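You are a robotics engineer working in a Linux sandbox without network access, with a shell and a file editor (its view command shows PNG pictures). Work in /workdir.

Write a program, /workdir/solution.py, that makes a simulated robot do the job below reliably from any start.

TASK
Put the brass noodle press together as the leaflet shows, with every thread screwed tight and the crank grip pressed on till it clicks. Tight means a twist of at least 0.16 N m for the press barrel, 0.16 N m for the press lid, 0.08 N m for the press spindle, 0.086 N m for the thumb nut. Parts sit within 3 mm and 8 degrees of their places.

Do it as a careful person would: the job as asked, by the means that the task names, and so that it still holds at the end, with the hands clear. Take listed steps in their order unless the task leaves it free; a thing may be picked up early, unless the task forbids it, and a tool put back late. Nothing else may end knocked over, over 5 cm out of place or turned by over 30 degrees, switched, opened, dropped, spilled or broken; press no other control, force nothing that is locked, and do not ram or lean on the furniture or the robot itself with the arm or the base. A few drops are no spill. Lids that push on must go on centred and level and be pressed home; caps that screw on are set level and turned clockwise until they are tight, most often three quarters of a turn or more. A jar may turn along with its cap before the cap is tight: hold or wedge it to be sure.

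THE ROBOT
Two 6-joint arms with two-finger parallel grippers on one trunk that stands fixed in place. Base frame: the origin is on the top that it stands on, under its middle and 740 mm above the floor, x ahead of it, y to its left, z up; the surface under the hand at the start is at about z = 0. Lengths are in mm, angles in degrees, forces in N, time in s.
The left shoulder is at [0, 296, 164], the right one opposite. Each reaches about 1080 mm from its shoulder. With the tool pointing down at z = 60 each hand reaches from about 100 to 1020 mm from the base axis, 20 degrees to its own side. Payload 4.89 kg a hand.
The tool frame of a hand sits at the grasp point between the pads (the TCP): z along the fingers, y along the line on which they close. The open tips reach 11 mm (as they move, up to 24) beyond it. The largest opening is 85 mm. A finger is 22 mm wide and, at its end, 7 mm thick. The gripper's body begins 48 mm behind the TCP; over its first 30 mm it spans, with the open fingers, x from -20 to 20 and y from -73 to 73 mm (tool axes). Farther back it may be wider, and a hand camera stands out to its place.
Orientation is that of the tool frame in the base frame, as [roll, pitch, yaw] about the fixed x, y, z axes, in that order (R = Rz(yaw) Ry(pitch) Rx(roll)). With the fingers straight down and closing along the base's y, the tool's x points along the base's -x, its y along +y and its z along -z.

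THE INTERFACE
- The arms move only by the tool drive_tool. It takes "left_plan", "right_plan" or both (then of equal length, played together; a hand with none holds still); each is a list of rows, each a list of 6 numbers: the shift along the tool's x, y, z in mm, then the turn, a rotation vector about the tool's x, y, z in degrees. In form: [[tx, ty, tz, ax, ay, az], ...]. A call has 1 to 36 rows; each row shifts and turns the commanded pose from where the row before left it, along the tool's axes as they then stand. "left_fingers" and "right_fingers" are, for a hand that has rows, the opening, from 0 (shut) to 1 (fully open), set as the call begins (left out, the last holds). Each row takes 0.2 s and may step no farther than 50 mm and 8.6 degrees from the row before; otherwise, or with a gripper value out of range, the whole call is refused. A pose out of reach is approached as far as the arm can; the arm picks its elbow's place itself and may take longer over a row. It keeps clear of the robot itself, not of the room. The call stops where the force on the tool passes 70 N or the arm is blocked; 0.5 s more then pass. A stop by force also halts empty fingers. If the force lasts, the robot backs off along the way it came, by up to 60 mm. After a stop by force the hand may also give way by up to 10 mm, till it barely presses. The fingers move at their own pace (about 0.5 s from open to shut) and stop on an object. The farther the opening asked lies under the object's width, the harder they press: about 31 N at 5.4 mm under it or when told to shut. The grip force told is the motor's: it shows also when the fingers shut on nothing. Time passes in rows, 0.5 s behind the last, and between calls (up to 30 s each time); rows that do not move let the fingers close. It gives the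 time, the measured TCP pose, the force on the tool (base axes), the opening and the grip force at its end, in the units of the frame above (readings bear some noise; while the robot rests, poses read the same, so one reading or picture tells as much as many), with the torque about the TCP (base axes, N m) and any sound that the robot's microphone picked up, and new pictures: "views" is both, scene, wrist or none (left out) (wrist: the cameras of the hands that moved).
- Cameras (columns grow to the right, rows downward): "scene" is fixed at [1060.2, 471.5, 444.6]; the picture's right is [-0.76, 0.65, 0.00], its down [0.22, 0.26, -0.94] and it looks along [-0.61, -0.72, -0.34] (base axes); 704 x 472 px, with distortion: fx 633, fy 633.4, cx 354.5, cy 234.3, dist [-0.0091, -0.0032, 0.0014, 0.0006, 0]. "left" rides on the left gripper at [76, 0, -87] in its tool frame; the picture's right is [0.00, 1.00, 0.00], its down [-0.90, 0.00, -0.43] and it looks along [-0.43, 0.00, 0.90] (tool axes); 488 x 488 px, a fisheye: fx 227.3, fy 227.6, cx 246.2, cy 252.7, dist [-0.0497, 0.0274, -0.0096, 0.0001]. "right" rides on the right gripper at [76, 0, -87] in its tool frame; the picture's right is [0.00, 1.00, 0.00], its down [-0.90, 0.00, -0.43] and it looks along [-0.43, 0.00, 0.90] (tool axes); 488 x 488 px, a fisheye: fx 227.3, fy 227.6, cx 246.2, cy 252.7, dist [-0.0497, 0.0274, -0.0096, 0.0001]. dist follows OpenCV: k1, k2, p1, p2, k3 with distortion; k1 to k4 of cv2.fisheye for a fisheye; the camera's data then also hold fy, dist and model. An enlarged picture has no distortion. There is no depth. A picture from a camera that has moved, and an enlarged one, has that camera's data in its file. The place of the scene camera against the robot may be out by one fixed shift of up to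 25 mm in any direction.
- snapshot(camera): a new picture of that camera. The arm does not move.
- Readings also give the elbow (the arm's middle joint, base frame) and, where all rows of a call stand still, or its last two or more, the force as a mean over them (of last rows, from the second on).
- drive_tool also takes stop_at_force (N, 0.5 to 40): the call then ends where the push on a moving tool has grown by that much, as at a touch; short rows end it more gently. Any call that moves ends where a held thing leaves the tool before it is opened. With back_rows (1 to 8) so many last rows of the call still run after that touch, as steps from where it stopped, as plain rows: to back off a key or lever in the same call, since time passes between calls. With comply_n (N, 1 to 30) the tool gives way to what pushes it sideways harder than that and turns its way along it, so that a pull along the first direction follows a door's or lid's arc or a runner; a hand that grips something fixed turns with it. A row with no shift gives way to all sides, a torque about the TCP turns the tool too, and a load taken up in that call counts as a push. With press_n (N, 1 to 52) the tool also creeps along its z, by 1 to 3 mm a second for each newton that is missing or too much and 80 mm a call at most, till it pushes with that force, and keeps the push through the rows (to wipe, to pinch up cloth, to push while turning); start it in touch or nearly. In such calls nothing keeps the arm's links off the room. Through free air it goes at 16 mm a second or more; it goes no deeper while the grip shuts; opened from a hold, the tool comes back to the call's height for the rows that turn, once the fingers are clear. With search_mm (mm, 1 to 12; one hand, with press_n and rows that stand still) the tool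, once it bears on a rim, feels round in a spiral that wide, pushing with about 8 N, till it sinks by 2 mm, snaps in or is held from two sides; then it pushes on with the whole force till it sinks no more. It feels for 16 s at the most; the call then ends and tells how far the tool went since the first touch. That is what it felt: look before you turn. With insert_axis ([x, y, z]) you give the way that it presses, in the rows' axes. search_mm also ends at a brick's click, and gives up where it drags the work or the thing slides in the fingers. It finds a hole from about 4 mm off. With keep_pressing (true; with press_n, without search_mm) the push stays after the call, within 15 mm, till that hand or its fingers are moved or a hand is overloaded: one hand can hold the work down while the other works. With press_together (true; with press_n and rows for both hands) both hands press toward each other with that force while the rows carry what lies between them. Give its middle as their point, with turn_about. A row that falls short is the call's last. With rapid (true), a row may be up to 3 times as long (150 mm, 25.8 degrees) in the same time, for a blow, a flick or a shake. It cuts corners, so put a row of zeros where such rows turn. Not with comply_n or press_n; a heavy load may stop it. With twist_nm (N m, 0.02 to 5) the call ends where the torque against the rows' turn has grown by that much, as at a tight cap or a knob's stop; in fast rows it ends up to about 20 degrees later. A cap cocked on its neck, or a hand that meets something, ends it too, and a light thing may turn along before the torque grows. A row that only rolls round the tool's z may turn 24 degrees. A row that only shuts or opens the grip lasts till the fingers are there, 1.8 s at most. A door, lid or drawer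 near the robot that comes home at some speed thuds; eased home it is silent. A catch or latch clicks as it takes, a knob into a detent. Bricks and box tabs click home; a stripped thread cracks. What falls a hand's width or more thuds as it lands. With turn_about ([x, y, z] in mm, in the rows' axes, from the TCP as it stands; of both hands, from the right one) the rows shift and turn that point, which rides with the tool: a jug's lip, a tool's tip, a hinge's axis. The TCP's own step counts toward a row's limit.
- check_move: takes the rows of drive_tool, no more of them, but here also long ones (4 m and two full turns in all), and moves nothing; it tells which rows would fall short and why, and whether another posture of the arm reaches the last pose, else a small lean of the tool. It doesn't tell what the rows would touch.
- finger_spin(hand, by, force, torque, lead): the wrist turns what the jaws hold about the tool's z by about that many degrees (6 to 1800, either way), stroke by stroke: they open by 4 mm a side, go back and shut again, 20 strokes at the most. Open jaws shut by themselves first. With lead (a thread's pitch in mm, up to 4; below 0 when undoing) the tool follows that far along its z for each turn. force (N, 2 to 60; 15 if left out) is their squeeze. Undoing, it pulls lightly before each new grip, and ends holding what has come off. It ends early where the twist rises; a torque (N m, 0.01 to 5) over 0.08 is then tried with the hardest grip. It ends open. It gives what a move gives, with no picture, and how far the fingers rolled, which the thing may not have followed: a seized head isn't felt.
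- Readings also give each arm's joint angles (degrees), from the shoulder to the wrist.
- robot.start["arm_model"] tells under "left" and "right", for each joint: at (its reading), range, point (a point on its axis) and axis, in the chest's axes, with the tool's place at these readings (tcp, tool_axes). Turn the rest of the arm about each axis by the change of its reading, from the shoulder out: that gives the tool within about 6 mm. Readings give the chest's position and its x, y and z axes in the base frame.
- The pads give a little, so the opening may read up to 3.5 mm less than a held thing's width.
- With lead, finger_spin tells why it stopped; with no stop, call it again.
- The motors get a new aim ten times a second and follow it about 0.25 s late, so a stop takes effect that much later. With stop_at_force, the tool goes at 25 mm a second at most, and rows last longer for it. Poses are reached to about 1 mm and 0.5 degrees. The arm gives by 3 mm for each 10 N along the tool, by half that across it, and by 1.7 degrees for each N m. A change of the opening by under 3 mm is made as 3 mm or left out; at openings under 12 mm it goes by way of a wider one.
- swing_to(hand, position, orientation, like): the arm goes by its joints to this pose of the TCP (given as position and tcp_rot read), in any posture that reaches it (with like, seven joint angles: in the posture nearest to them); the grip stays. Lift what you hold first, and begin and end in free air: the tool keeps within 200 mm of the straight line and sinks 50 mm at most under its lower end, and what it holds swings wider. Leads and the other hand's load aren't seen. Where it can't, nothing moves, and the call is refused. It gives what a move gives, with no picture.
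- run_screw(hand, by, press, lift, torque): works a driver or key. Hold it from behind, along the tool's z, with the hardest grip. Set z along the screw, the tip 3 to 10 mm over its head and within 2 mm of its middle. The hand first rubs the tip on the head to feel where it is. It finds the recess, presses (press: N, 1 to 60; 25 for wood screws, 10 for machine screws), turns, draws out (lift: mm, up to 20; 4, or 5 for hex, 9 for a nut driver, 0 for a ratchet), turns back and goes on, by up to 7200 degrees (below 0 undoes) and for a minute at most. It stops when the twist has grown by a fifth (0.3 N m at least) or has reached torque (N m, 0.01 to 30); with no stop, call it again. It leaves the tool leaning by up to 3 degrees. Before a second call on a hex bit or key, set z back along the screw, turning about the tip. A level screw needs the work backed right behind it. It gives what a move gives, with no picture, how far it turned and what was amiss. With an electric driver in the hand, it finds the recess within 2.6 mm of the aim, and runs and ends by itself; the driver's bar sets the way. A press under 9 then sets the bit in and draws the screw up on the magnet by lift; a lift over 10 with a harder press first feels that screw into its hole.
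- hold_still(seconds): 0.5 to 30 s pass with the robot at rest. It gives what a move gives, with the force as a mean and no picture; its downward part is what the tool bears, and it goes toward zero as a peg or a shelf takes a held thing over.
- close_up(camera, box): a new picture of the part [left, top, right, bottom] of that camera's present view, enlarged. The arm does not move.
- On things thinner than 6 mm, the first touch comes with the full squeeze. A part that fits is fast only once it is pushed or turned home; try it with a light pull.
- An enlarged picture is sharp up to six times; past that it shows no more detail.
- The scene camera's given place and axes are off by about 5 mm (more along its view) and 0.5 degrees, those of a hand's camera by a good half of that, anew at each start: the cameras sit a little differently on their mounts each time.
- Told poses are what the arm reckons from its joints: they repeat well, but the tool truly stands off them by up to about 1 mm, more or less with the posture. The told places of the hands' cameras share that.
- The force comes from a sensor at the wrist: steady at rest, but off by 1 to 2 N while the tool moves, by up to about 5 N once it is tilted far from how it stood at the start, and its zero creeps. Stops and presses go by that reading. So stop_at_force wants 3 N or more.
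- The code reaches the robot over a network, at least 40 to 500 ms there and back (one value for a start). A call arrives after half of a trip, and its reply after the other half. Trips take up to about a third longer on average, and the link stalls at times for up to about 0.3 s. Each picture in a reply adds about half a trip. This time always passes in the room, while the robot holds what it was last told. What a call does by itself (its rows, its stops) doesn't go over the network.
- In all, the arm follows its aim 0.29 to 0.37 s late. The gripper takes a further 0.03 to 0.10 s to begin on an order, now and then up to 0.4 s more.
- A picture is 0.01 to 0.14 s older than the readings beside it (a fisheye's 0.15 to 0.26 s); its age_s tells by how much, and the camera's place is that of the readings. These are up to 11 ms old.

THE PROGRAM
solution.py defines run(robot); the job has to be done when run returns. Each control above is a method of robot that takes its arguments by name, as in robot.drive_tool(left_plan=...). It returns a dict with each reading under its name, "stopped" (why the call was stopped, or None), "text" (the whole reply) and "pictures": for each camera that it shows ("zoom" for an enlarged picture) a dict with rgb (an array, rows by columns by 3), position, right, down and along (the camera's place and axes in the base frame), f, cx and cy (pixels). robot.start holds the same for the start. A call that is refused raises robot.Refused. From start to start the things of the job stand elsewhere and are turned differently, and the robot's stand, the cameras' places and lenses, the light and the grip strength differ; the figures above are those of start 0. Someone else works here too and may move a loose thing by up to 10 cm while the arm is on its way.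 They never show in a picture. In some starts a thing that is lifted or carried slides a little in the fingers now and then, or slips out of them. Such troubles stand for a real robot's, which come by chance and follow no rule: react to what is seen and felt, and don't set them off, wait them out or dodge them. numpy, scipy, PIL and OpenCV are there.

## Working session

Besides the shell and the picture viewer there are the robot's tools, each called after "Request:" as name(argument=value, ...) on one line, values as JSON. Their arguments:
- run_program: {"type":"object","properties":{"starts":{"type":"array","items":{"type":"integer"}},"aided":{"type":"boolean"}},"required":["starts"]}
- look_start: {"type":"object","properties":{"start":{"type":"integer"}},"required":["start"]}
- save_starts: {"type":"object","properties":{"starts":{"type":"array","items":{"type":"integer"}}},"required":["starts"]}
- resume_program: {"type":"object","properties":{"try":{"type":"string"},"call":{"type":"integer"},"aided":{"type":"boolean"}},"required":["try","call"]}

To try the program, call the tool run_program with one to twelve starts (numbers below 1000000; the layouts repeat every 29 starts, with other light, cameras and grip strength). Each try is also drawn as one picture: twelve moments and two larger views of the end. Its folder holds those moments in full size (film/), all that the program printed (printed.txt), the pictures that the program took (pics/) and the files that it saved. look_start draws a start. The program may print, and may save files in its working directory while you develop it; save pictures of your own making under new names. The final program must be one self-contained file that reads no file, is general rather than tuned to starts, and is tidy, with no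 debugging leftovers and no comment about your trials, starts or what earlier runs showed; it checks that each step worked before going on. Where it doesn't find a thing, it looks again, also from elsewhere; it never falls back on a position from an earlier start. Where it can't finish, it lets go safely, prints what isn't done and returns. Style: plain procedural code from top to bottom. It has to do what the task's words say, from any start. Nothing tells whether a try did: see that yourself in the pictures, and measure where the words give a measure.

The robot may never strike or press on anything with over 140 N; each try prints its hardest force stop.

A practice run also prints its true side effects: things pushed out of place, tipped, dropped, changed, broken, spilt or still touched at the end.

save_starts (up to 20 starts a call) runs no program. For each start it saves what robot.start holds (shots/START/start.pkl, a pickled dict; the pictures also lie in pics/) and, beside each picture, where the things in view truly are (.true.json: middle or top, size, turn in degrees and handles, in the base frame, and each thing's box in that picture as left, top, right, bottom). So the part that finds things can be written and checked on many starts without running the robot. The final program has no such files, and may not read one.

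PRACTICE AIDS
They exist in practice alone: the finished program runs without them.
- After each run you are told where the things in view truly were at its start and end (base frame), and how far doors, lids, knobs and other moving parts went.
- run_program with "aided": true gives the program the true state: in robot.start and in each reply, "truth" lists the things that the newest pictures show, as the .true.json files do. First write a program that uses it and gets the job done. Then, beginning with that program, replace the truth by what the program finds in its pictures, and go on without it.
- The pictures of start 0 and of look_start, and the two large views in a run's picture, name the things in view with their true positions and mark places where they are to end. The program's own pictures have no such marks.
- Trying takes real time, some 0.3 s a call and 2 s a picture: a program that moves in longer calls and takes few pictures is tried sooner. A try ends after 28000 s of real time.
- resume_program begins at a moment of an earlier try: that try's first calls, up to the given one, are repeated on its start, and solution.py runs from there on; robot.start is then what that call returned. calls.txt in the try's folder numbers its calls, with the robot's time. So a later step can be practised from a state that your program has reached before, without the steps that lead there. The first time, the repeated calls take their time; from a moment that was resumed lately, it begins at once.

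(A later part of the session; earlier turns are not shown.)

Request:
run_program(starts=[2,3,4,5,9,11], aided=true)

```text
start 2: the program ran to its end; ended at 816 s after 265 calls; force stops 0; side effects: none; picture: runs/023_start2/film.png
truly, at the start (base frame, mm): noodle die middle [644.0, -473.0, 20.0], turned -126.0 degrees; press piston middle [420.0, -206.0, 42.0], turned 69.0 degrees; press crank middle [635.0, 31.0, 36.0], turned 90.0 degrees; press barrel middle [421.0, -12.0, 55.0], turned 6.0 degrees; press lid middle [453.0, -111.0, 26.0], turned -106.0 degrees; press spindle middle [575.0, 210.0, 30.0], turned 39.0 degrees; thumb nut middle [535.0, 60.0, 20.0], turned 90.0 degrees; crank grip middle [509.0, 113.0, 32.0], turned -179.0 degrees; press stand middle [565.0, -160.0, 40.0], turned 90.0 degrees; tambi press work board middle [555.0, -160.0, 20.0], turned 90.0 degrees; tambi press leaflet middle [245.0, -108.0, 133.0], turned 89.0 degrees
truly, at the end (base frame, mm): noodle die middle [565.0, -161.0, 70.0], turned 20.0 degrees; press piston middle [420.0, -206.0, 42.0], turned 69.0 degrees; press crank middle [635.0, 31.0, 36.0], turned 90.0 degrees; press barrel middle [490.0, -137.0, 48.0], turned 147.0 degrees; press lid middle [453.0, -111.0, 26.0], turned -106.0 degrees; press spindle middle [575.0, 210.0, 30.0], turned 39.0 degrees; thumb nut middle [535.0, 60.0, 20.0], turned 90.0 degrees; crank grip middle [509.0, 113.0, 32.0], turned -179.0 degrees; press stand middle [565.0, -160.0, 40.0], turned 90.0 degrees; tambi press work board middle [555.0, -160.0, 20.0], turned 90.0 degrees; tambi press leaflet middle [245.0, -108.0, 133.0], turned 89.0 degrees
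N barrel [ 492.  -136.6   12.5] lean 103.9 0.69 ([490.0, -137.0, 48.0], 104)
413 TURN barrel cost 133.2 [ 486. -150.   56.] yaw -105 tilt 55 -45 60.0
448 NO GRIP barrel stopped in row 5 (right hand): the force on the tool changed by as much as was asked; the commanded pose now lies on the row's line, as far along as t [-0.1  0.3 19.6] 59.8
473 FALLEN barrel [ 492.  -136.7   12.6] lean 103.9 0.68 ([490.0, -137.0, 48.0], 104)
473 TURN barrel cost 133.9 [ 487. -149.   58.] yaw 75 tilt -45 55 60.0
508 NO GRIP barrel stopped in row 5 (right hand): the force on the tool changed by as much as was asked; the commanded pose now lies on the row's line, as far along as t [-0.1  0.3 18.4] 59.8
533 FALLEN barrel [ 491.8 -136.    11.8] lean 104.5 0.62 ([490.0, -137.0, 48.0], 104)
533 TURN barrel cost 137.6 [ 486. -150.   56.] yaw -105 tilt 55 -45 60.0
568 NO GRIP barrel stopped in row 5 (right hand): the force on the tool changed by as much as was asked; the commanded pose now lies on the row's line, as far along as t [-0.  -0.7 19.7] 59.8
593 FALLEN barrel [ 492.2 -136.6   12.7] lean 103.9 0.71 ([490.0, -137.0, 48.0], 104)
593 TURN barrel cost 141.1 [ 487. -149.   58.] yaw 75 tilt -45 55 60.0
630 NO GRIP barrel stopped in row 5 (right hand): the force on the tool changed by as much as was asked; the commanded pose now lies on the row's line, as far along as t [-0.6  0.7 18.3] 59.8
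653 FALLEN barrel [ 491.9 -136.5   12.3] lean 103.9 0.7 ([490.0, -137.0, 48.0], 104)
653 TURN barrel cost 144.0 [ 486. -150.   56.] yaw -105 tilt 55 -45 60.0
690 NO GRIP barrel stopped in row 5 (right hand): the force on the tool changed by as much as was asked; the commanded pose now lies on the row's line, as far along as t [ 0.1  0.2 19.9] 59.8
714 FALLEN barrel [ 491.6 -136.4   12. ] lean 104.0 0.63 ([490.0, -137.0, 48.0], 104)
714 TURN barrel cost 142.0 [ 486. -148.   57.] yaw 75 tilt -45 55 60.0
751 NO GRIP barrel stopped in row 5 (right hand): the force on the tool changed by as much as was asked; the commanded pose now lies on the row's line, as far along as t [-0.2 -0.3 18.7] 60.5
775 FALLEN barrel [ 492.  -136.5   12.3] lean 103.9 0.68 ([490.0, -137.0, 48.0], 104)
775 TURN barrel cost 150.2 [ 486. -150.   56.] yaw -105 tilt 55 -45 60.0
812 NO GRIP barrel stopped in row 5 (right hand): the force on the tool changed by as much as was asked; the commanded pose now lies on the row's line, as far along as t [ 0.2  0.2 19.9] 60.5
Not fitted: barrel, piston, lid, spindle, crank, nut, grip

start 3: the program ran to its end; ended at 735 s after 246 calls; force stops 0; side effects: none; picture: runs/023_start3/film.png
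truly, at the start (base frame, mm): noodle die middle [402.0, -228.0, 20.0], turned -162.0 degrees; press piston middle [724.0, -361.0, 42.0], turned -167.0 degrees; press crank middle [635.0, 31.0, 36.0], turned 90.0 degrees; press barrel middle [643.0, -295.0, 55.0], turned -77.0 degrees; press lid middle [478.0, -418.0, 26.0], turned -134.0 degrees; press spindle middle [436.0, 125.0, 42.0], turned -166.0 degrees; thumb nut middle [598.0, 112.0, 20.0], turned 3.0 degrees; crank grip middle [581.0, 1.0, 32.0], turned 90.0 degrees; tambi press leaflet middle [215.0, -136.0, 133.0], turned 83.0 degrees; press stand middle [565.0, -160.0, 40.0], turned 90.0 degrees; tambi press work board middle [555.0, -160.0, 20.0], turned 90.0 degrees; maize cup middle [280.0, -680.0, 168.0], turned -90.0 degrees
truly, at the end (base frame, mm): noodle die middle [565.0, -160.0, 70.0], turned -97.0 degrees; press piston middle [342.0, -273.0, 17.0], turned -133.0 degrees; press crank middle [635.0, 31.0, 36.0], turned 90.0 degrees; press barrel middle [565.0, -160.0, 105.0], turned -7.0 degrees; press lid middle [478.0, -418.0, 26.0], turned -134.0 degrees; press spindle middle [436.0, 125.0, 42.0], turned -166.0 degrees; thumb nut middle [598.0, 112.0, 20.0], turned 3.0 degrees; crank grip middle [581.0, 1.0, 32.0], turned 90.0 degrees; press stand middle [565.0, -160.0, 40.0], turned 90.0 degrees; tambi press work board middle [555.0, -160.0, 20.0], turned 90.0 degrees; tambi press leaflet middle [229.0, -138.0, 133.0], turned 86.0 degrees
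66 LOST die [ 416. -182.  123.] foot [ 416. -181.   93.] None
77 FALLEN die [ 397.4 -222.    11.4] lean 0.4 0.85 ([397.0, -222.0, 20.0], 0)
168 LOST barrel [ 543. -192.  147.] foot [ 542. -192.   65.] None
192 FALLEN barrel [ 532.4 -271.8   11.6] lean 0.1 0.85 ([532.0, -272.0, 55.0], 0)
325 LOST piston [ 494. -157.  235.] foot [ 495. -157.  161.] None
346 FALLEN piston [ 350.7 -111.3   11.1] lean 87.2 0.19 ([342.0, -273.0, 17.0], 107)
386 FALLEN piston [ 735.5 -382.2   19.9] lean 107.1 0.16 ([342.0, -273.0, 17.0], 107)
421 FALLEN piston [586.9 263.8 -22.7] lean 56.8 0.2 ([342.0, -273.0, 17.0], 107)
460 FALLEN piston [ 343.7 -105.    -1.2] lean 86.7 0.17 ([342.0, -273.0, 17.0], 107)
494 FALLEN piston [ 615.4 -203.6    5.1] lean 96.6 0.3 ([342.0, -273.0, 17.0], 107)
526 FALLEN piston [ 353.3 -259.1  -17.3] lean 72.8 0.4 ([342.0, -273.0, 17.0], 107)
565 FALLEN piston [ 728.7 -335.2   39.4] lean 94.3 0.2 ([342.0, -273.0, 17.0], 107)
601 FALLEN piston [ 370.2 -249.    31. ] lean 137.7 0.18 ([342.0, -273.0, 17.0], 107)
643 FALLEN piston [ 368.3 -233.9   17.8] lean 147.4 0.18 ([342.0, -273.0, 17.0], 107)
678 FALLEN piston [301.6  33.2   6.1] lean 75.8 0.21 ([342.0, -273.0, 17.0], 107)
733 SURVEY missing ['piston']
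Not fitted: piston, lid, spindle, crank, nut, grip

start 4: the program ran to its end; ended at 673 s after 174 calls; force stops 0; side effects: press barrel on the floor; picture: runs/023_start4/film.png
truly, at the start (base frame, mm): noodle die middle [618.0, -409.0, 20.0], turned -134.0 degrees; press piston middle [721.0, -377.0, 42.0], turned -5.0 degrees; press crank middle [635.0, 31.0, 36.0], turned 90.0 degrees; press barrel middle [560.0, -284.0, 55.0], turned -159.0 degrees; press lid middle [446.0, -365.0, 26.0], turned -8.0 degrees; press spindle middle [676.0, -126.0, 42.0], turned 88.0 degrees; thumb nut middle [532.0, 99.0, 20.0], turned -150.0 degrees; crank grip middle [574.0, 98.0, 32.0], turned 1.0 degrees; maize cup middle [280.0, -680.0, 168.0], turned -90.0 degrees; press stand middle [565.0, -160.0, 40.0], turned 90.0 degrees; tambi press work board middle [555.0, -160.0, 20.0], turned 90.0 degrees; tambi press leaflet middle [253.0, -131.0, 133.0], turned 86.0 degrees
truly, at the end (base frame, mm): noodle die middle [565.0, -160.0, 70.0], turned -25.0 degrees; press piston middle [721.0, -377.0, 42.0], turned -5.0 degrees; press crank middle [635.0, 31.0, 36.0], turned 90.0 degrees; press barrel middle [704.0, 698.0, -711.0], turned 30.0 degrees; press lid middle [446.0, -365.0, 26.0], turned -8.0 degrees; press spindle middle [676.0, -126.0, 42.0], turned 88.0 degrees; thumb nut middle [532.0, 99.0, 20.0], turned -150.0 degrees; crank grip middle [574.0, 98.0, 32.0], turned 1.0 degrees; press stand middle [565.0, -160.0, 40.0], turned 90.0 degrees; tambi press work board middle [555.0, -160.0, 20.0], turned 90.0 degrees
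72 LOST die [ 580. -300.  184.] foot [ 581. -300.  154.] None
82 FALLEN die [ 523.8 -349.7   12.4] lean 179.8 0.8 ([524.0, -350.0, 20.0], 180)
82 TURN die cost 44.5 [ 517. -352.   38.] yaw 16 tilt -25 55 62.0
135 FALLEN die [ 423.3 -154.1   11.5] lean 0.2 0.8 ([424.0, -154.0, 20.0], 0)
199 LOST barrel [ 631. -193.  159.] foot [ 631. -193.   76.] None
227 FALLEN barrel [572.1 255.8  20.2] lean 95.5 0.22 ([704.0, 698.0, -711.0], 94)
265 FALLEN barrel [ 426.3 -586.6   17.1] lean 72.1 0.42 ([704.0, 698.0, -711.0], 94)
302 FALLEN barrel [371.3 -40.4   5.9] lean 65.8 0.15 ([704.0, 698.0, -711.0], 94)
343 FALLEN barrel [ 3.337e+02 -2.171e+02  2.000e-01] lean 76.2 0.3 ([704.0, 698.0, -711.0], 94)
380 FALLEN barrel [457.5 184.3  29.3] lean 143.0 0.18 ([704.0, 698.0, -711.0], 94)
421 FALLEN barrel [ 582.1 -196.1   13.4] lean 93.3 0.29 ([704.0, 698.0, -711.0], 94)
458 FALLEN barrel [ 331.6 -305.    34.6] lean 82.0 0.35 ([704.0, 698.0, -711.0], 94)
494 FALLEN barrel [ 333.9 -319.6    4. ] lean 77.9 0.29 ([704.0, 698.0, -711.0], 94)
537 FALLEN barrel [ 547.  -139.8   12.5] lean 96.5 0.24 ([704.0, 698.0, -711.0], 94)
573 FALLEN barrel [330.5  54.9  -1.1] lean 72.6 0.33 ([704.0, 698.0, -711.0], 94)
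609 FALLEN barrel [283.8 171.4   7.1] lean 50.8 0.27 ([704.0, 698.0, -711.0], 94)
671 SURVEY missing ['barrel']
Not fitted: barrel, piston, lid, spindle, crank, nut, grip

start 5: the program ran to its end; ended at 564 s after 156 calls; force stops 0; side effects: none; picture: runs/023_start5/film.png
truly, at the start (base frame, mm): noodle die middle [641.0, -361.0, 20.0], turned 15.0 degrees; press piston middle [720.0, -417.0, 42.0], turned -173.0 degrees; press crank middle [635.0, 31.0, 36.0], turned 90.0 degrees; press barrel middle [405.0, -145.0, 55.0], turned 118.0 degrees; press lid middle [495.0, -464.0, 26.0], turned -163.0 degrees; press spindle middle [681.0, -26.0, 42.0], turned 38.0 degrees; thumb nut middle [578.0, 9.0, 20.0], turned -130.0 degrees; crank grip middle [499.0, 31.0, 32.0], turned 87.0 degrees; press stand middle [565.0, -160.0, 40.0], turned 90.0 degrees; tambi press work board middle [555.0, -160.0, 20.0], turned 90.0 degrees; tambi press leaflet middle [232.0, -191.0, 133.0], turned 88.0 degrees; maize cup middle [280.0, -680.0, 168.0], turned -90.0 degrees
truly, at the end (base frame, mm): noodle die middle [565.0, -160.0, 70.0], turned 39.0 degrees; press piston middle [720.0, -417.0, 42.0], turned -173.0 degrees; press crank middle [635.0, 32.0, 36.0], turned 90.0 degrees; press barrel middle [435.0, -212.0, 42.0], turned 7.0 degrees; press lid middle [495.0, -464.0, 26.0], turned -163.0 degrees; press spindle middle [681.0, -26.0, 42.0], turned 38.0 degrees; thumb nut middle [578.0, 9.0, 20.0], turned -130.0 degrees; crank grip middle [499.0, 31.0, 32.0], turned 87.0 degrees; press stand middle [565.0, -160.0, 40.0], turned 90.0 degrees; tambi press work board middle [555.0, -160.0, 20.0], turned 90.0 degrees; tambi press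 leaflet middle [229.0, -198.0, 133.0], turned 86.0 degrees
60 LOST die [ 602. -305.  142.] foot [ 601. -306.  113.] None
69 FALLEN die [ 635.1 -352.9   11.9] lean 0.1 0.8 ([635.0, -353.0, 20.0], 0)
128 LOST barrel [ 451. -213.  138.] foot [ 451. -213.   55.] None
138 FALLEN barrel [ 400.9 -206.    -7. ] lean 65.0 0.3 ([435.0, -212.0, 42.0], 94)
173 FALLEN barrel [ 505.9 -440.7    7.1] lean 50.7 0.19 ([435.0, -212.0, 42.0], 94)
211 FALLEN barrel [427.2 217.   11.4] lean 83.2 0.23 ([435.0, -212.0, 42.0], 94)
251 FALLEN barrel [ 402.4 -219.7   14.2] lean 63.1 0.16 ([435.0, -212.0, 42.0], 94)
287 FALLEN barrel [462.6 197.9  25.7] lean 100.8 0.19 ([435.0, -212.0, 42.0], 94)
327 FALLEN barrel [ 451.9 -222.6   32.2] lean 52.1 0.28 ([435.0, -212.0, 42.0], 94)
362 FALLEN barrel [ 305.  -333.4   -1.4] lean 90.4 0.21 ([435.0, -212.0, 42.0], 94)
396 FALLEN barrel [ 335.3 -332.4  -13.1] lean 72.7 0.31 ([435.0, -212.0, 42.0], 94)
437 FALLEN barrel [ 571.5 -142.7   12.3] lean 75.3 0.33 ([435.0, -212.0, 42.0], 94)
472 FALLEN barrel [ 609.6 -107.1   33.7] lean 96.0 0.16 ([435.0, -212.0, 42.0], 94)
507 FALLEN barrel [332.1 -29.6  -2.3] lean 73.0 0.33 ([435.0, -212.0, 42.0], 94)
563 SURVEY missing ['barrel']
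Not fitted: barrel, piston, lid, spindle, crank, nut, grip

start 9: the program ran to its end; ended at 1526 s after 581 calls; force stops 0; side effects: none; picture: runs/023_start9/film.png
truly, at the start (base frame, mm): noodle die middle [438.0, -401.0, 20.0], turned -55.0 degrees; press piston middle [619.0, -491.0, 42.0], turned -172.0 degrees; press crank middle [635.0, 31.0, 36.0], turned 90.0 degrees; press barrel middle [710.0, -91.0, 55.0], turned 88.0 degrees; press lid middle [637.0, -388.0, 26.0], turned -5.0 degrees; press spindle middle [686.0, 119.0, 42.0], turned 128.0 degrees; thumb nut middle [583.0, 30.0, 20.0], turned -55.0 degrees; crank grip middle [615.0, 104.0, 32.0], turned 84.0 degrees; maize cup middle [280.0, -680.0, 168.0], turned -90.0 degrees; press stand middle [565.0, -160.0, 40.0], turned 90.0 degrees; tambi press work board middle [555.0, -160.0, 20.0], turned 90.0 degrees; groundnut cup middle [290.0, -820.0, 168.0], turned -90.0 degrees; bean cup middle [130.0, -680.0, 168.0], turned -90.0 degrees
truly, at the end (base frame, mm): noodle die middle [565.0, -160.0, 70.0], turned 94.0 degrees; press piston middle [566.0, -160.0, 108.0], turned -19.0 degrees; press crank middle [566.0, -129.0, 194.0], turned 89.0 degrees; press barrel middle [565.0, -160.0, 105.0], turned 78.0 degrees; press lid middle [565.0, -160.0, 151.0], turned 169.0 degrees; press spindle middle [565.0, -160.0, 170.0], turned 179.0 degrees; thumb nut middle [565.0, -160.0, 196.0], turned 38.0 degrees; crank grip middle [566.0, -96.0, 208.0], turned -163.0 degrees; press stand middle [565.0, -160.0, 40.0], turned 89.0 degrees; tambi press work board middle [555.0, -160.0, 20.0], turned 90.0 degrees; tambi press leaflet middle [244.0, -106.0, 133.0],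 turned 99.0 degrees
el [718.6 -88.   28.2] lean 75.6 0.33 ([679.0, -50.0, 55.0], 0)
268 FALLEN barrel [ 581.3 -127.3    5.7] lean 86.9 0.26 ([679.0, -50.0, 55.0], 0)
305 FALLEN barrel [ 640.5 -370.2    8.4] lean 21.5 0.1 ([679.0, -50.0, 55.0], 0)
346 FALLEN barrel [679.3 -50.1  12.3] lean 0.0 0.85 ([679.0, -50.0, 55.0], 0)
398 LOST barrel [703. -44. 150.] foot [703. -45.  68.] None
410 FALLEN barrel [683.1 -43.6  12.1] lean 93.7 0.7 ([681.0, -42.0, 42.0], 94)
410 TURN barrel cost 4.6 [674. -33.  52.] yaw -49 tilt -45 49 70.0
556 LOST piston [ 629. -262.  234.] foot [ 629. -262.  160.] None
567 FALLEN piston [ 661.6 -328.3   13.4] lean 107.0 0.77 ([668.0, -332.0, 29.0], 107)
567 TURN piston cost 49.2 [ 672. -339.   46.] yaw -60 tilt -5 -5 32.0
622 FALLEN piston [ 433.6 -278.5   12.9] lean 107.1 0.72 ([440.0, -282.0, 29.0], 107)
622 TURN piston cost 13.9 [ 453. -303.   40.] yaw 122 tilt -45 55 32.0
725 LOST lid [ 696. -292.  160.] foot [ 695. -292.  120.] None
735 FALLEN lid [ 659.3 -295.2   11.5] lean 0.3 0.63 ([659.0, -295.0, 26.0], 0)
854 LOST spindle [639. -59. 165.] foot [638. -59. 110.] None
865 FALLEN spindle [671.1  62.2  12.4] lean 0.2 0.57 ([671.0, 62.0, 42.0], 0)
1006 LOST crank [634.   9. 132.] foot [635.  -1. 106.] stopped in row 4 (right hand): the held thing left the tool; the commanded pose is now the measured one
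1018 FALLEN crank [638.7  24.2  20.2] lean 8.4 0.43 ([637.0, 31.0, 36.0], 0)
1038 FALLEN crank [635.1  34.7  16.3] lean 5.8 0.45 ([637.0, 31.0, 36.0], 0)
1058 FALLEN crank [ 742.8 -118.4   -9.7] lean 29.5 0.21 ([637.0, 31.0, 36.0], 0)
1084 FALLEN crank [630.   51.5  19.4] lean 2.3 0.33 ([637.0, 31.0, 36.0], 0)
1104 FALLEN crank [751.9 -89.3  11.1] lean 7.6 0.28 ([637.0, 31.0, 36.0], 0)
1130 FALLEN crank [637.1  30.   18.7] lean 0.1 0.84 ([637.0, 31.0, 36.0], 0)
1198 LOST nut [546.   6. 213.] foot [546.   6. 181.] None
1210 FALLEN nut [641.9   9.6   7.2] lean 110.9 0.25 ([582.0, 29.0, 20.0], 0)
1226 FALLEN nut [641.8  68.3   9.6] lean 110.7 0.29 ([582.0, 29.0, 20.0], 0)
1242 FALLEN nut [581.6  28.4  12. ] lean 1.1 0.69 ([582.0, 29.0, 20.0], 0)
1266 SLID nut [ 0.1  0.  -2.2] lean 0.9 0.76 2
1394 LOST grip [643.  90. 185.] foot [643.  89. 139.] None
1405 FALLEN grip [646.2 104.4  10.2] lean 86.4 0.79 ([646.0, 105.0, 23.0], 86)
1405 TURN grip cost 39.0 [646. 115.  43.] yaw 90 tilt 5 5 39.0
1449 FALLEN grip [615.  143.8  10. ] lean 86.3 0.79 ([615.0, 144.0, 23.0], 86)
1449 TURN grip cost 2.8 [604. 161.  39.] yaw -58 tilt -35 51 39.0
The press is assembled.

start 11: the program ran to its end; ended at 710 s after 202 calls; force stops 1, the hardest at 94 N; side effects: press die on the floor; picture: runs/023_start11/film.png
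truly, at the start (base frame, mm): noodle die middle [688.0, -83.0, 20.0], turned -69.0 degrees; press piston middle [614.0, -440.0, 42.0], turned -98.0 degrees; press crank middle [635.0, 31.0, 36.0], turned 90.0 degrees; press barrel middle [423.0, -51.0, 55.0], turned -70.0 degrees; press lid middle [651.0, -290.0, 26.0], turned 45.0 degrees; press spindle middle [415.0, 33.0, 42.0], turned 33.0 degrees; thumb nut middle [508.0, 42.0, 20.0], turned -106.0 degrees; crank grip middle [584.0, 85.0, 32.0], turned 81.0 degrees; press stand middle [565.0, -160.0, 40.0], turned 90.0 degrees; tambi press work board middle [555.0, -160.0, 20.0], turned 90.0 degrees
truly, at the end (base frame, mm): noodle die middle [637.0, 42.0, -732.0], turned -24.0 degrees; press piston middle [616.0, -440.0, 42.0], turned -98.0 degrees; press crank middle [636.0, 31.0, 36.0], turned 90.0 degrees; press barrel middle [424.0, -52.0, 55.0], turned -69.0 degrees; press lid middle [653.0, -290.0, 26.0], turned 45.0 degrees; press spindle middle [416.0, 32.0, 42.0], turned 33.0 degrees; thumb nut middle [509.0, 42.0, 20.0], turned -106.0 degrees; crank grip middle [585.0, 85.0, 32.0], turned 82.0 degrees; press stand middle [566.0, -160.0, 40.0], turned 90.0 degrees; tambi press work board middle [556.0, -160.0, 20.0], turned 90.0 degrees
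  60.] yaw -90 tilt -45 -45 32.0
137 NO GRIP die stopped in row 2 (right hand): the force on the tool changed by as much as was asked; the commanded pose now lies on the row's line, as far along as t [ 1.7  2.9 84.7] 37.6
152 FALLEN die [ 335.1 -327.4    9.4] lean 71.8 0.46 ([637.0, 42.0, -732.0], 0)
178 FALLEN die [ 277.5 -279.7   17.8] lean 95.9 0.5 ([637.0, 42.0, -732.0], 0)
206 FALLEN die [ 295.3 -224.1   27.7] lean 107.7 0.54 ([637.0, 42.0, -732.0], 0)
206 TURN die cost 57.8 [ 300. -224.   64.] yaw -4 tilt 25 25 62.0
235 NO GRIP die None [-0.5  0.4  0.3] 0.0
248 FALLEN die [360.8 -20.6  22.1] lean 74.2 0.25 ([637.0, 42.0, -732.0], 0)
282 FALLEN die [ 739.1 -455.4    8.6] lean 84.1 0.73 ([637.0, 42.0, -732.0], 0)
282 TURN die cost 108.0 [ 752. -455.   43.] yaw 0 tilt 45 -39 62.0
317 NO GRIP die None [0.2 1.7 1.2] 0.0
330 FALLEN die [ 348.4 -333.    -2.2] lean 101.8 0.49 ([637.0, 42.0, -732.0], 0)
362 FALLEN die [ 7.387e+02 -4.434e+02  6.000e-01] lean 81.1 0.62 ([637.0, 42.0, -732.0], 0)
362 TURN die cost 108.5 [ 752. -443.   35.] yaw 0 tilt 45 -36 62.0
396 NO GRIP die None [0.1 1.2 2.3] 0.0
408 FALLEN die [ 734.8 -359.2   15.6] lean 92.3 0.68 ([637.0, 42.0, -732.0], 0)
408 TURN die cost 79.5 [ 724. -359.   52.] yaw 1 tilt -35 55 62.0
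440 NO GRIP die None [ 0.1  0.1 -1.1] 0.0
452 FALLEN die [ 735.1 -359.6   11.4] lean 91.4 0.63 ([637.0, 42.0, -732.0], 0)
452 TURN die cost 84.1 [ 724. -359.   48.] yaw -1 tilt -35 55 62.0
483 NO GRIP die None [-0.4  0.   0.1] 0.0
496 FALLEN die [ 7.357e+02 -3.620e+02 -5.000e-01] lean 92.0 0.66 ([637.0, 42.0, -732.0], 0)
496 TURN die cost 99.3 [ 724. -362.   36.] yaw 0 tilt -35 55 62.0
527 NO GRIP die None [0.4 0.3 0.5] 0.0
539 FALLEN die [ 735.2 -359.1   16.4] lean 92.4 0.63 ([637.0, 42.0, -732.0], 0)
539 TURN die cost 94.4 [ 724. -359.   53.] yaw 0 tilt -35 55 62.0
571 NO GRIP die None [-0.1  0.6  0.1] 0.0
583 FALLEN die [ 734.5 -357.9   22. ] lean 91.4 0.7 ([637.0, 42.0, -732.0], 0)
583 TURN die cost 92.6 [ 723. -358.   58.] yaw -1 tilt -35 55 62.0
615 NO GRIP die None [ 0.2 -0.3  0.4] 0.0
628 FALLEN die [ 734.1 -362.2   22.8] lean 91.1 0.65 ([637.0, 42.0, -732.0], 0)
628 TURN die cost 98.4 [ 723. -362.   59.] yaw 0 tilt -35 55 62.0
660 NO GRIP die None [-0.6  0.1  0.2] 0.0
672 FALLEN die [ 734.8 -359.9   18.2] lean 92.2 0.75 ([637.0, 42.0, -732.0], 0)
672 TURN die cost 108.4 [ 724. -360.   54.] yaw 0 tilt -35 55 62.0
705 NO GRIP die None [0.2 0.6 0.1] 0.0
Not fitted: die, barrel, piston, lid, spindle, crank, nut, grip
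```

```bash
cd /workdir && ls && wc -l src/*.py && cat dev/build.sh dev/bd.sh dev/drop2.py && ls runs 2>/dev/null | tail -20
```

```text
dev
pics
runs
shots
solution.py
src
start0
tmp
   50 src/a1_head.py
   52 src/a2_shapes.py
  301 src/b_motion.py
  212 src/c1_fit.py
  135 src/c2_find.py
  238 src/c3_see.py
  106 src/c4_lost.py
  444 src/d_job.py
 1538 total
#!/bin/bash
cd /workdir
S="src/a1_head.py src/a2_shapes.py src/b_motion.py src/c1_fit.py src/c2_find.py src/c3_see.py src/c4_lost.py src/d_job.py"
if [ "$1" = final ]; then
  python3 - $S <<'PY'
import sys,re
parts=[re.sub(r'(?m)^\s*log\(.*\n','',open(f).read()).strip('\n') for f in sys.argv[1:]]
open('solution.py','w').write('\n\n\n'.join(parts)+'\n')
PY
else
  for f in $S dev/aid.py $2; do cat $f; echo; echo; done > solution.py
fi
python3 -m py_compile solution.py && rm -rf __pycache__ && wc -l solution.py
#!/bin/bash
cd /workdir; echo "DROPS = '$1'.split(',')" | cat - dev/drop2.py > tmp/hook.py; dev/build.sh dev tmp/hook.py
rng = np.random.default_rng()
DROP = set(DROPS)
_carry = carry


def carry(robot, held, yaw):
    name = held['name']
    if name not in DROP:
        return _carry(robot, held, yaw)
    DROP.discard(name)
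    start, posts = aim[world['hand']][0], obstacles(name)
    out = np.degrees(np.arctan2(*(start - world['target'])[1::-1]))
    for _ in range(300):
        spot = world['target'] * [1, 1, 0] + rng.uniform(70, 190) * level(out + rng.uniform(-25, 25))
        tilt = rng.choice({'barrel': [45, 55], 'piston': [25, 60, 70], 'spindle': [2, 10, 30], 'grip': [2, 10, 30], 'crank': [2, 20, 40]}.get(name, [70, 80, 88]))
        spot[2] = rng.uniform(50, 70) if name in ('barrel', 'die', 'lid') else rng.uniform(70, 160)
        spot[2] += 0.9 * max(0, tilt - 55)
        yaw = heading_of(spot) + rng.uniform(-140, 140)
        place = spot - facing(yaw, tilt) @ held['pose'][0]
        if arm_strain(place, yaw, tilt, posts) + hand_strain(place, yaw, tilt, 85, posts) < 2 and tilt * abs(np.sin(np.radians(yaw - heading_of(spot)))) < 66:
            break
    travel(robot, place + 40 * UP, yaw, 0, held)
    travel(robot, place, yaw, tilt, held, rest=1)
    set_fingers(robot, reading('width') + 25)
    log('drop', name, tilt, spot.round())
    rise(robot, 40)
    travel(robot, aim[world['hand']][0], yaw, 0)
    return False
020_start61
020_start66
020_start67
020_start70
021_start0
021_start1
021_start11
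021_start7
021_start8
021_start9
022_start0
022_start1
022_start7
022_start8
023_start11
023_start2
023_start3
023_start4
023_start5
023_start9
```

```bash
cd /workdir && cat src/c4_lost.py
```

```text
# ---------------------------------------------------------------- finding a part that has fallen or been moved

def new_spots(name, before, after, near):
    """Points where something has turned up between two like views: first those of the part's colour near a point."""
    (middle, yaw), height = world['board'], BOARD_TOP + 3 + 0.3 * PARTS[name]['bulk'][-1][1]
    cells = middle + flat_grid(*(np.arange(-half - 120, half + 121, 2.0) for half in BOARD_HALF), height) @ spun(yaw).T
    old, new = (tint_of(view, cells[:, :, None]) for view in (before, after))
    changed = ndimage.uniform_filter(abs(new - old)[..., :2].sum(axis=2), 3) > 0.13
    changed &= in_sight(after, cells) & (sample(greenness(after), pixels(after, cells)) < -0.5)
    others = [post for other in ORDER if other in places for post in posts_of(other)]
    if others and changed.any():
        changed[changed] = sight_gaps(cells[changed], after['position'], np.array(others)) > 3
    labels, count = ndimage.label(ndimage.binary_dilation(changed, iterations=3))
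    spots = []
    for patch in (changed & (labels == label + 1) for label in range(count)):
        if patch.sum() > 20:
            spot = (cells[patch].min(axis=0) + cells[patch].max(axis=0)) / 2
            odd = (new[patch].mean(axis=0) - SHAPES[name]['tint']) / [0.25, 0.4, 0.9]
            merit = min(patch.sum(), 100) / (1 + odd @ odd) / (200 + np.linalg.norm((spot - near)[:2]))
            spots.append((merit, spot))
    log('spots', [(round(m, 2), s.round()) for m, s in sorted(spots, key=lambda s: -s[0])])
    return [spot for _, spot in sorted(spots, key=lambda s: -s[0])[:3]]


def close_viewpoints(spot):
    """The two poses over a spot that show it best, from near by and from two sides."""
    posts, choices = obstacles(), []
    for height, turn, tilt in product((130, 190, 250), range(-150, 151, 30), (0, 25)):
        yaw = heading_of(spot) + turn
        place = spot - (height - spot[2]) * facing(yaw, tilt)[:, 2]
        ray = place + facing(yaw, tilt) @ world['mount'][0] - spot
        shown = np.clip(sight_gaps(spot[None], spot + ray, posts[posts[:, 3] > 45])[0] / 15, 0.01, 1)
        cost = arm_strain(place, yaw, tilt, posts) + hand_strain(place, yaw, tilt, 85, posts) + 0.4 * tilt
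        choices.append((ray / (ray @ ray) * shown * np.exp(-cost / 15), (place, yaw, tilt)))
    pair = max(combinations(choices, 2), key=lambda two: np.linalg.norm(np.cross(two[0][0], two[1][0])))
    return sorted((viewpoint for _, viewpoint in pair), key=lambda viewpoint: abs(viewpoint[1] - angles_of()[0]))


def attitudes(name):
    """The ways in which a part may lie, as (yaw, lean): the crank roughly flat, the spindle not on its head."""
    if name == 'crank':
        return list(product(range(0, 360, 6), range(-24, 25, 12)))
    return [(yaw, lean) for lean in range(0, 121 if name == 'spindle' else 181, 15)
            for yaw in np.linspace(0, 360, 1 + int(35 * np.sin(np.radians(lean))), endpoint=False)]


def evidence(name, pose, share, views):
    """A fitted pose counts the more, the more edges it explains and the less bare felt shows within it."""
    shape = SHAPES['whole ' + name]
    body = [(radius - 1) * level(a) + z * UP for (radius, low), (_, high) in zip(shape['profile'], shape['profile'][1:])
            for z in np.arange(low + 1, high, 3) for a in range(0, 360, 30)]
    body = pose[0] + (np.array(body) + shape.get('axis', 0)) @ pose[1].T
    covered = np.mean([tint_of(view, body[:, None])[:, 0] > 0.05 for view in views])
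    return sum(len(outline('whole ' + name, pose, view)[0]) for view in views) * (share * covered) ** 3


def any_pose(name, spot, views):
    """Fit a part round this spot, whichever way it lies. Gives its pose and the share of its outline that shows."""
    (middle, board_yaw), steps, flat = world['board'], np.arange(-18, 19, 2.0), name == 'crank'
    off_board = (abs((spot - middle) @ spun(board_yaw))[:2] > BOARD_HALF - 25).any()
    shifts = np.vstack([flat_grid(steps, steps, z).reshape(-1, 3) for z in [12, 20, 28] + [0, 6] * int(off_board)])
    tries, span = [], [2, 2, 4, 6, 6, 3 * flat]
    for yaw, lean in attitudes(name):
        axes = Rotation.from_euler('ZY', [yaw, lean], degrees=True).as_matrix()
        foot = spot * [1, 1, 0] - base_of(name, (np.zeros(3), axes))
        scores = sweep('whole ' + name, (foot, axes), views, shifts, 1.2)
        tries.append((scores.max(), lean, (foot + shifts[scores.argmax()], axes)))
    tries.sort(key=lambda t: t[0])
    fits = [locate('whole ' + name, pose, views, span) for pose in {lean: pose for _, lean, pose in tries}.values()]
    fits.sort(key=lambda fit: evidence(name, *fit, views))
    for (foot, axes), _ in [] if flat else fits[-3:]:
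        end_for_end = (foot + 2 * PARTS[name]['belt'][1] * axes[:, 2], axes * [-1, 1, -1])
        if 45 < lean_of(axes) < 135:
            fits.append(locate('whole ' + name, end_for_end, views, span))
    return max(fits, key=lambda fit: evidence(name, *fit, views))


def see_fallen(robot, name, spot):
    """Look at a spot from two sides. Notes how the part lies there, and gives whether it does."""
    views, size = [], np.ptp(balls_of(name, (np.zeros(3), np.eye(3)))[:, :3], axis=0).max() / 2
    for viewpoint in close_viewpoints(spot):
        travel(robot, *viewpoint, opening=85, rest=1)
        views.append(zoom(robot, spot, size + 30))
    (foot, axes), share = any_pose(name, spot, views)
    log('FALLEN', name, base_of(name, (foot, axes)).round(1), 'lean', round(lean_of(axes), 1), round(share, 2), truth(name) and (truth(name)['centre'], truth(name)['tilt']))
    if clear_enough('whole ' + name, share):
        places[name] = (foot, axes if lean_of(axes) > 2.5 else spun(yaw_of(axes)))
    return name in places


def search(robot, name):
    """Look for a part that has gone from its place or from the fingers: on its seat, where the board has changed,
    and then everywhere. Gives whether it was found."""
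    near, checked = measured()[0], []
    rise_to(robot, 265)
    if np.linalg.norm((near - world['target'])[:2]) < 90 and see_on_press(robot, name):
        return True
    for viewpoint, before in sorted(world['overviews'], key=lambda kept: np.linalg.norm(kept[1]['position'] - near)):
        travel(robot, *viewpoint, opening=85, rest=1)
        for spot in new_spots(name, before, snap(robot), near):
            if all(np.linalg.norm(spot - other) > 10 for other in checked):
                checked.append(spot)
                if see_fallen(robot, name, spot):
                    return True
    survey(robot)
    return name in places
```

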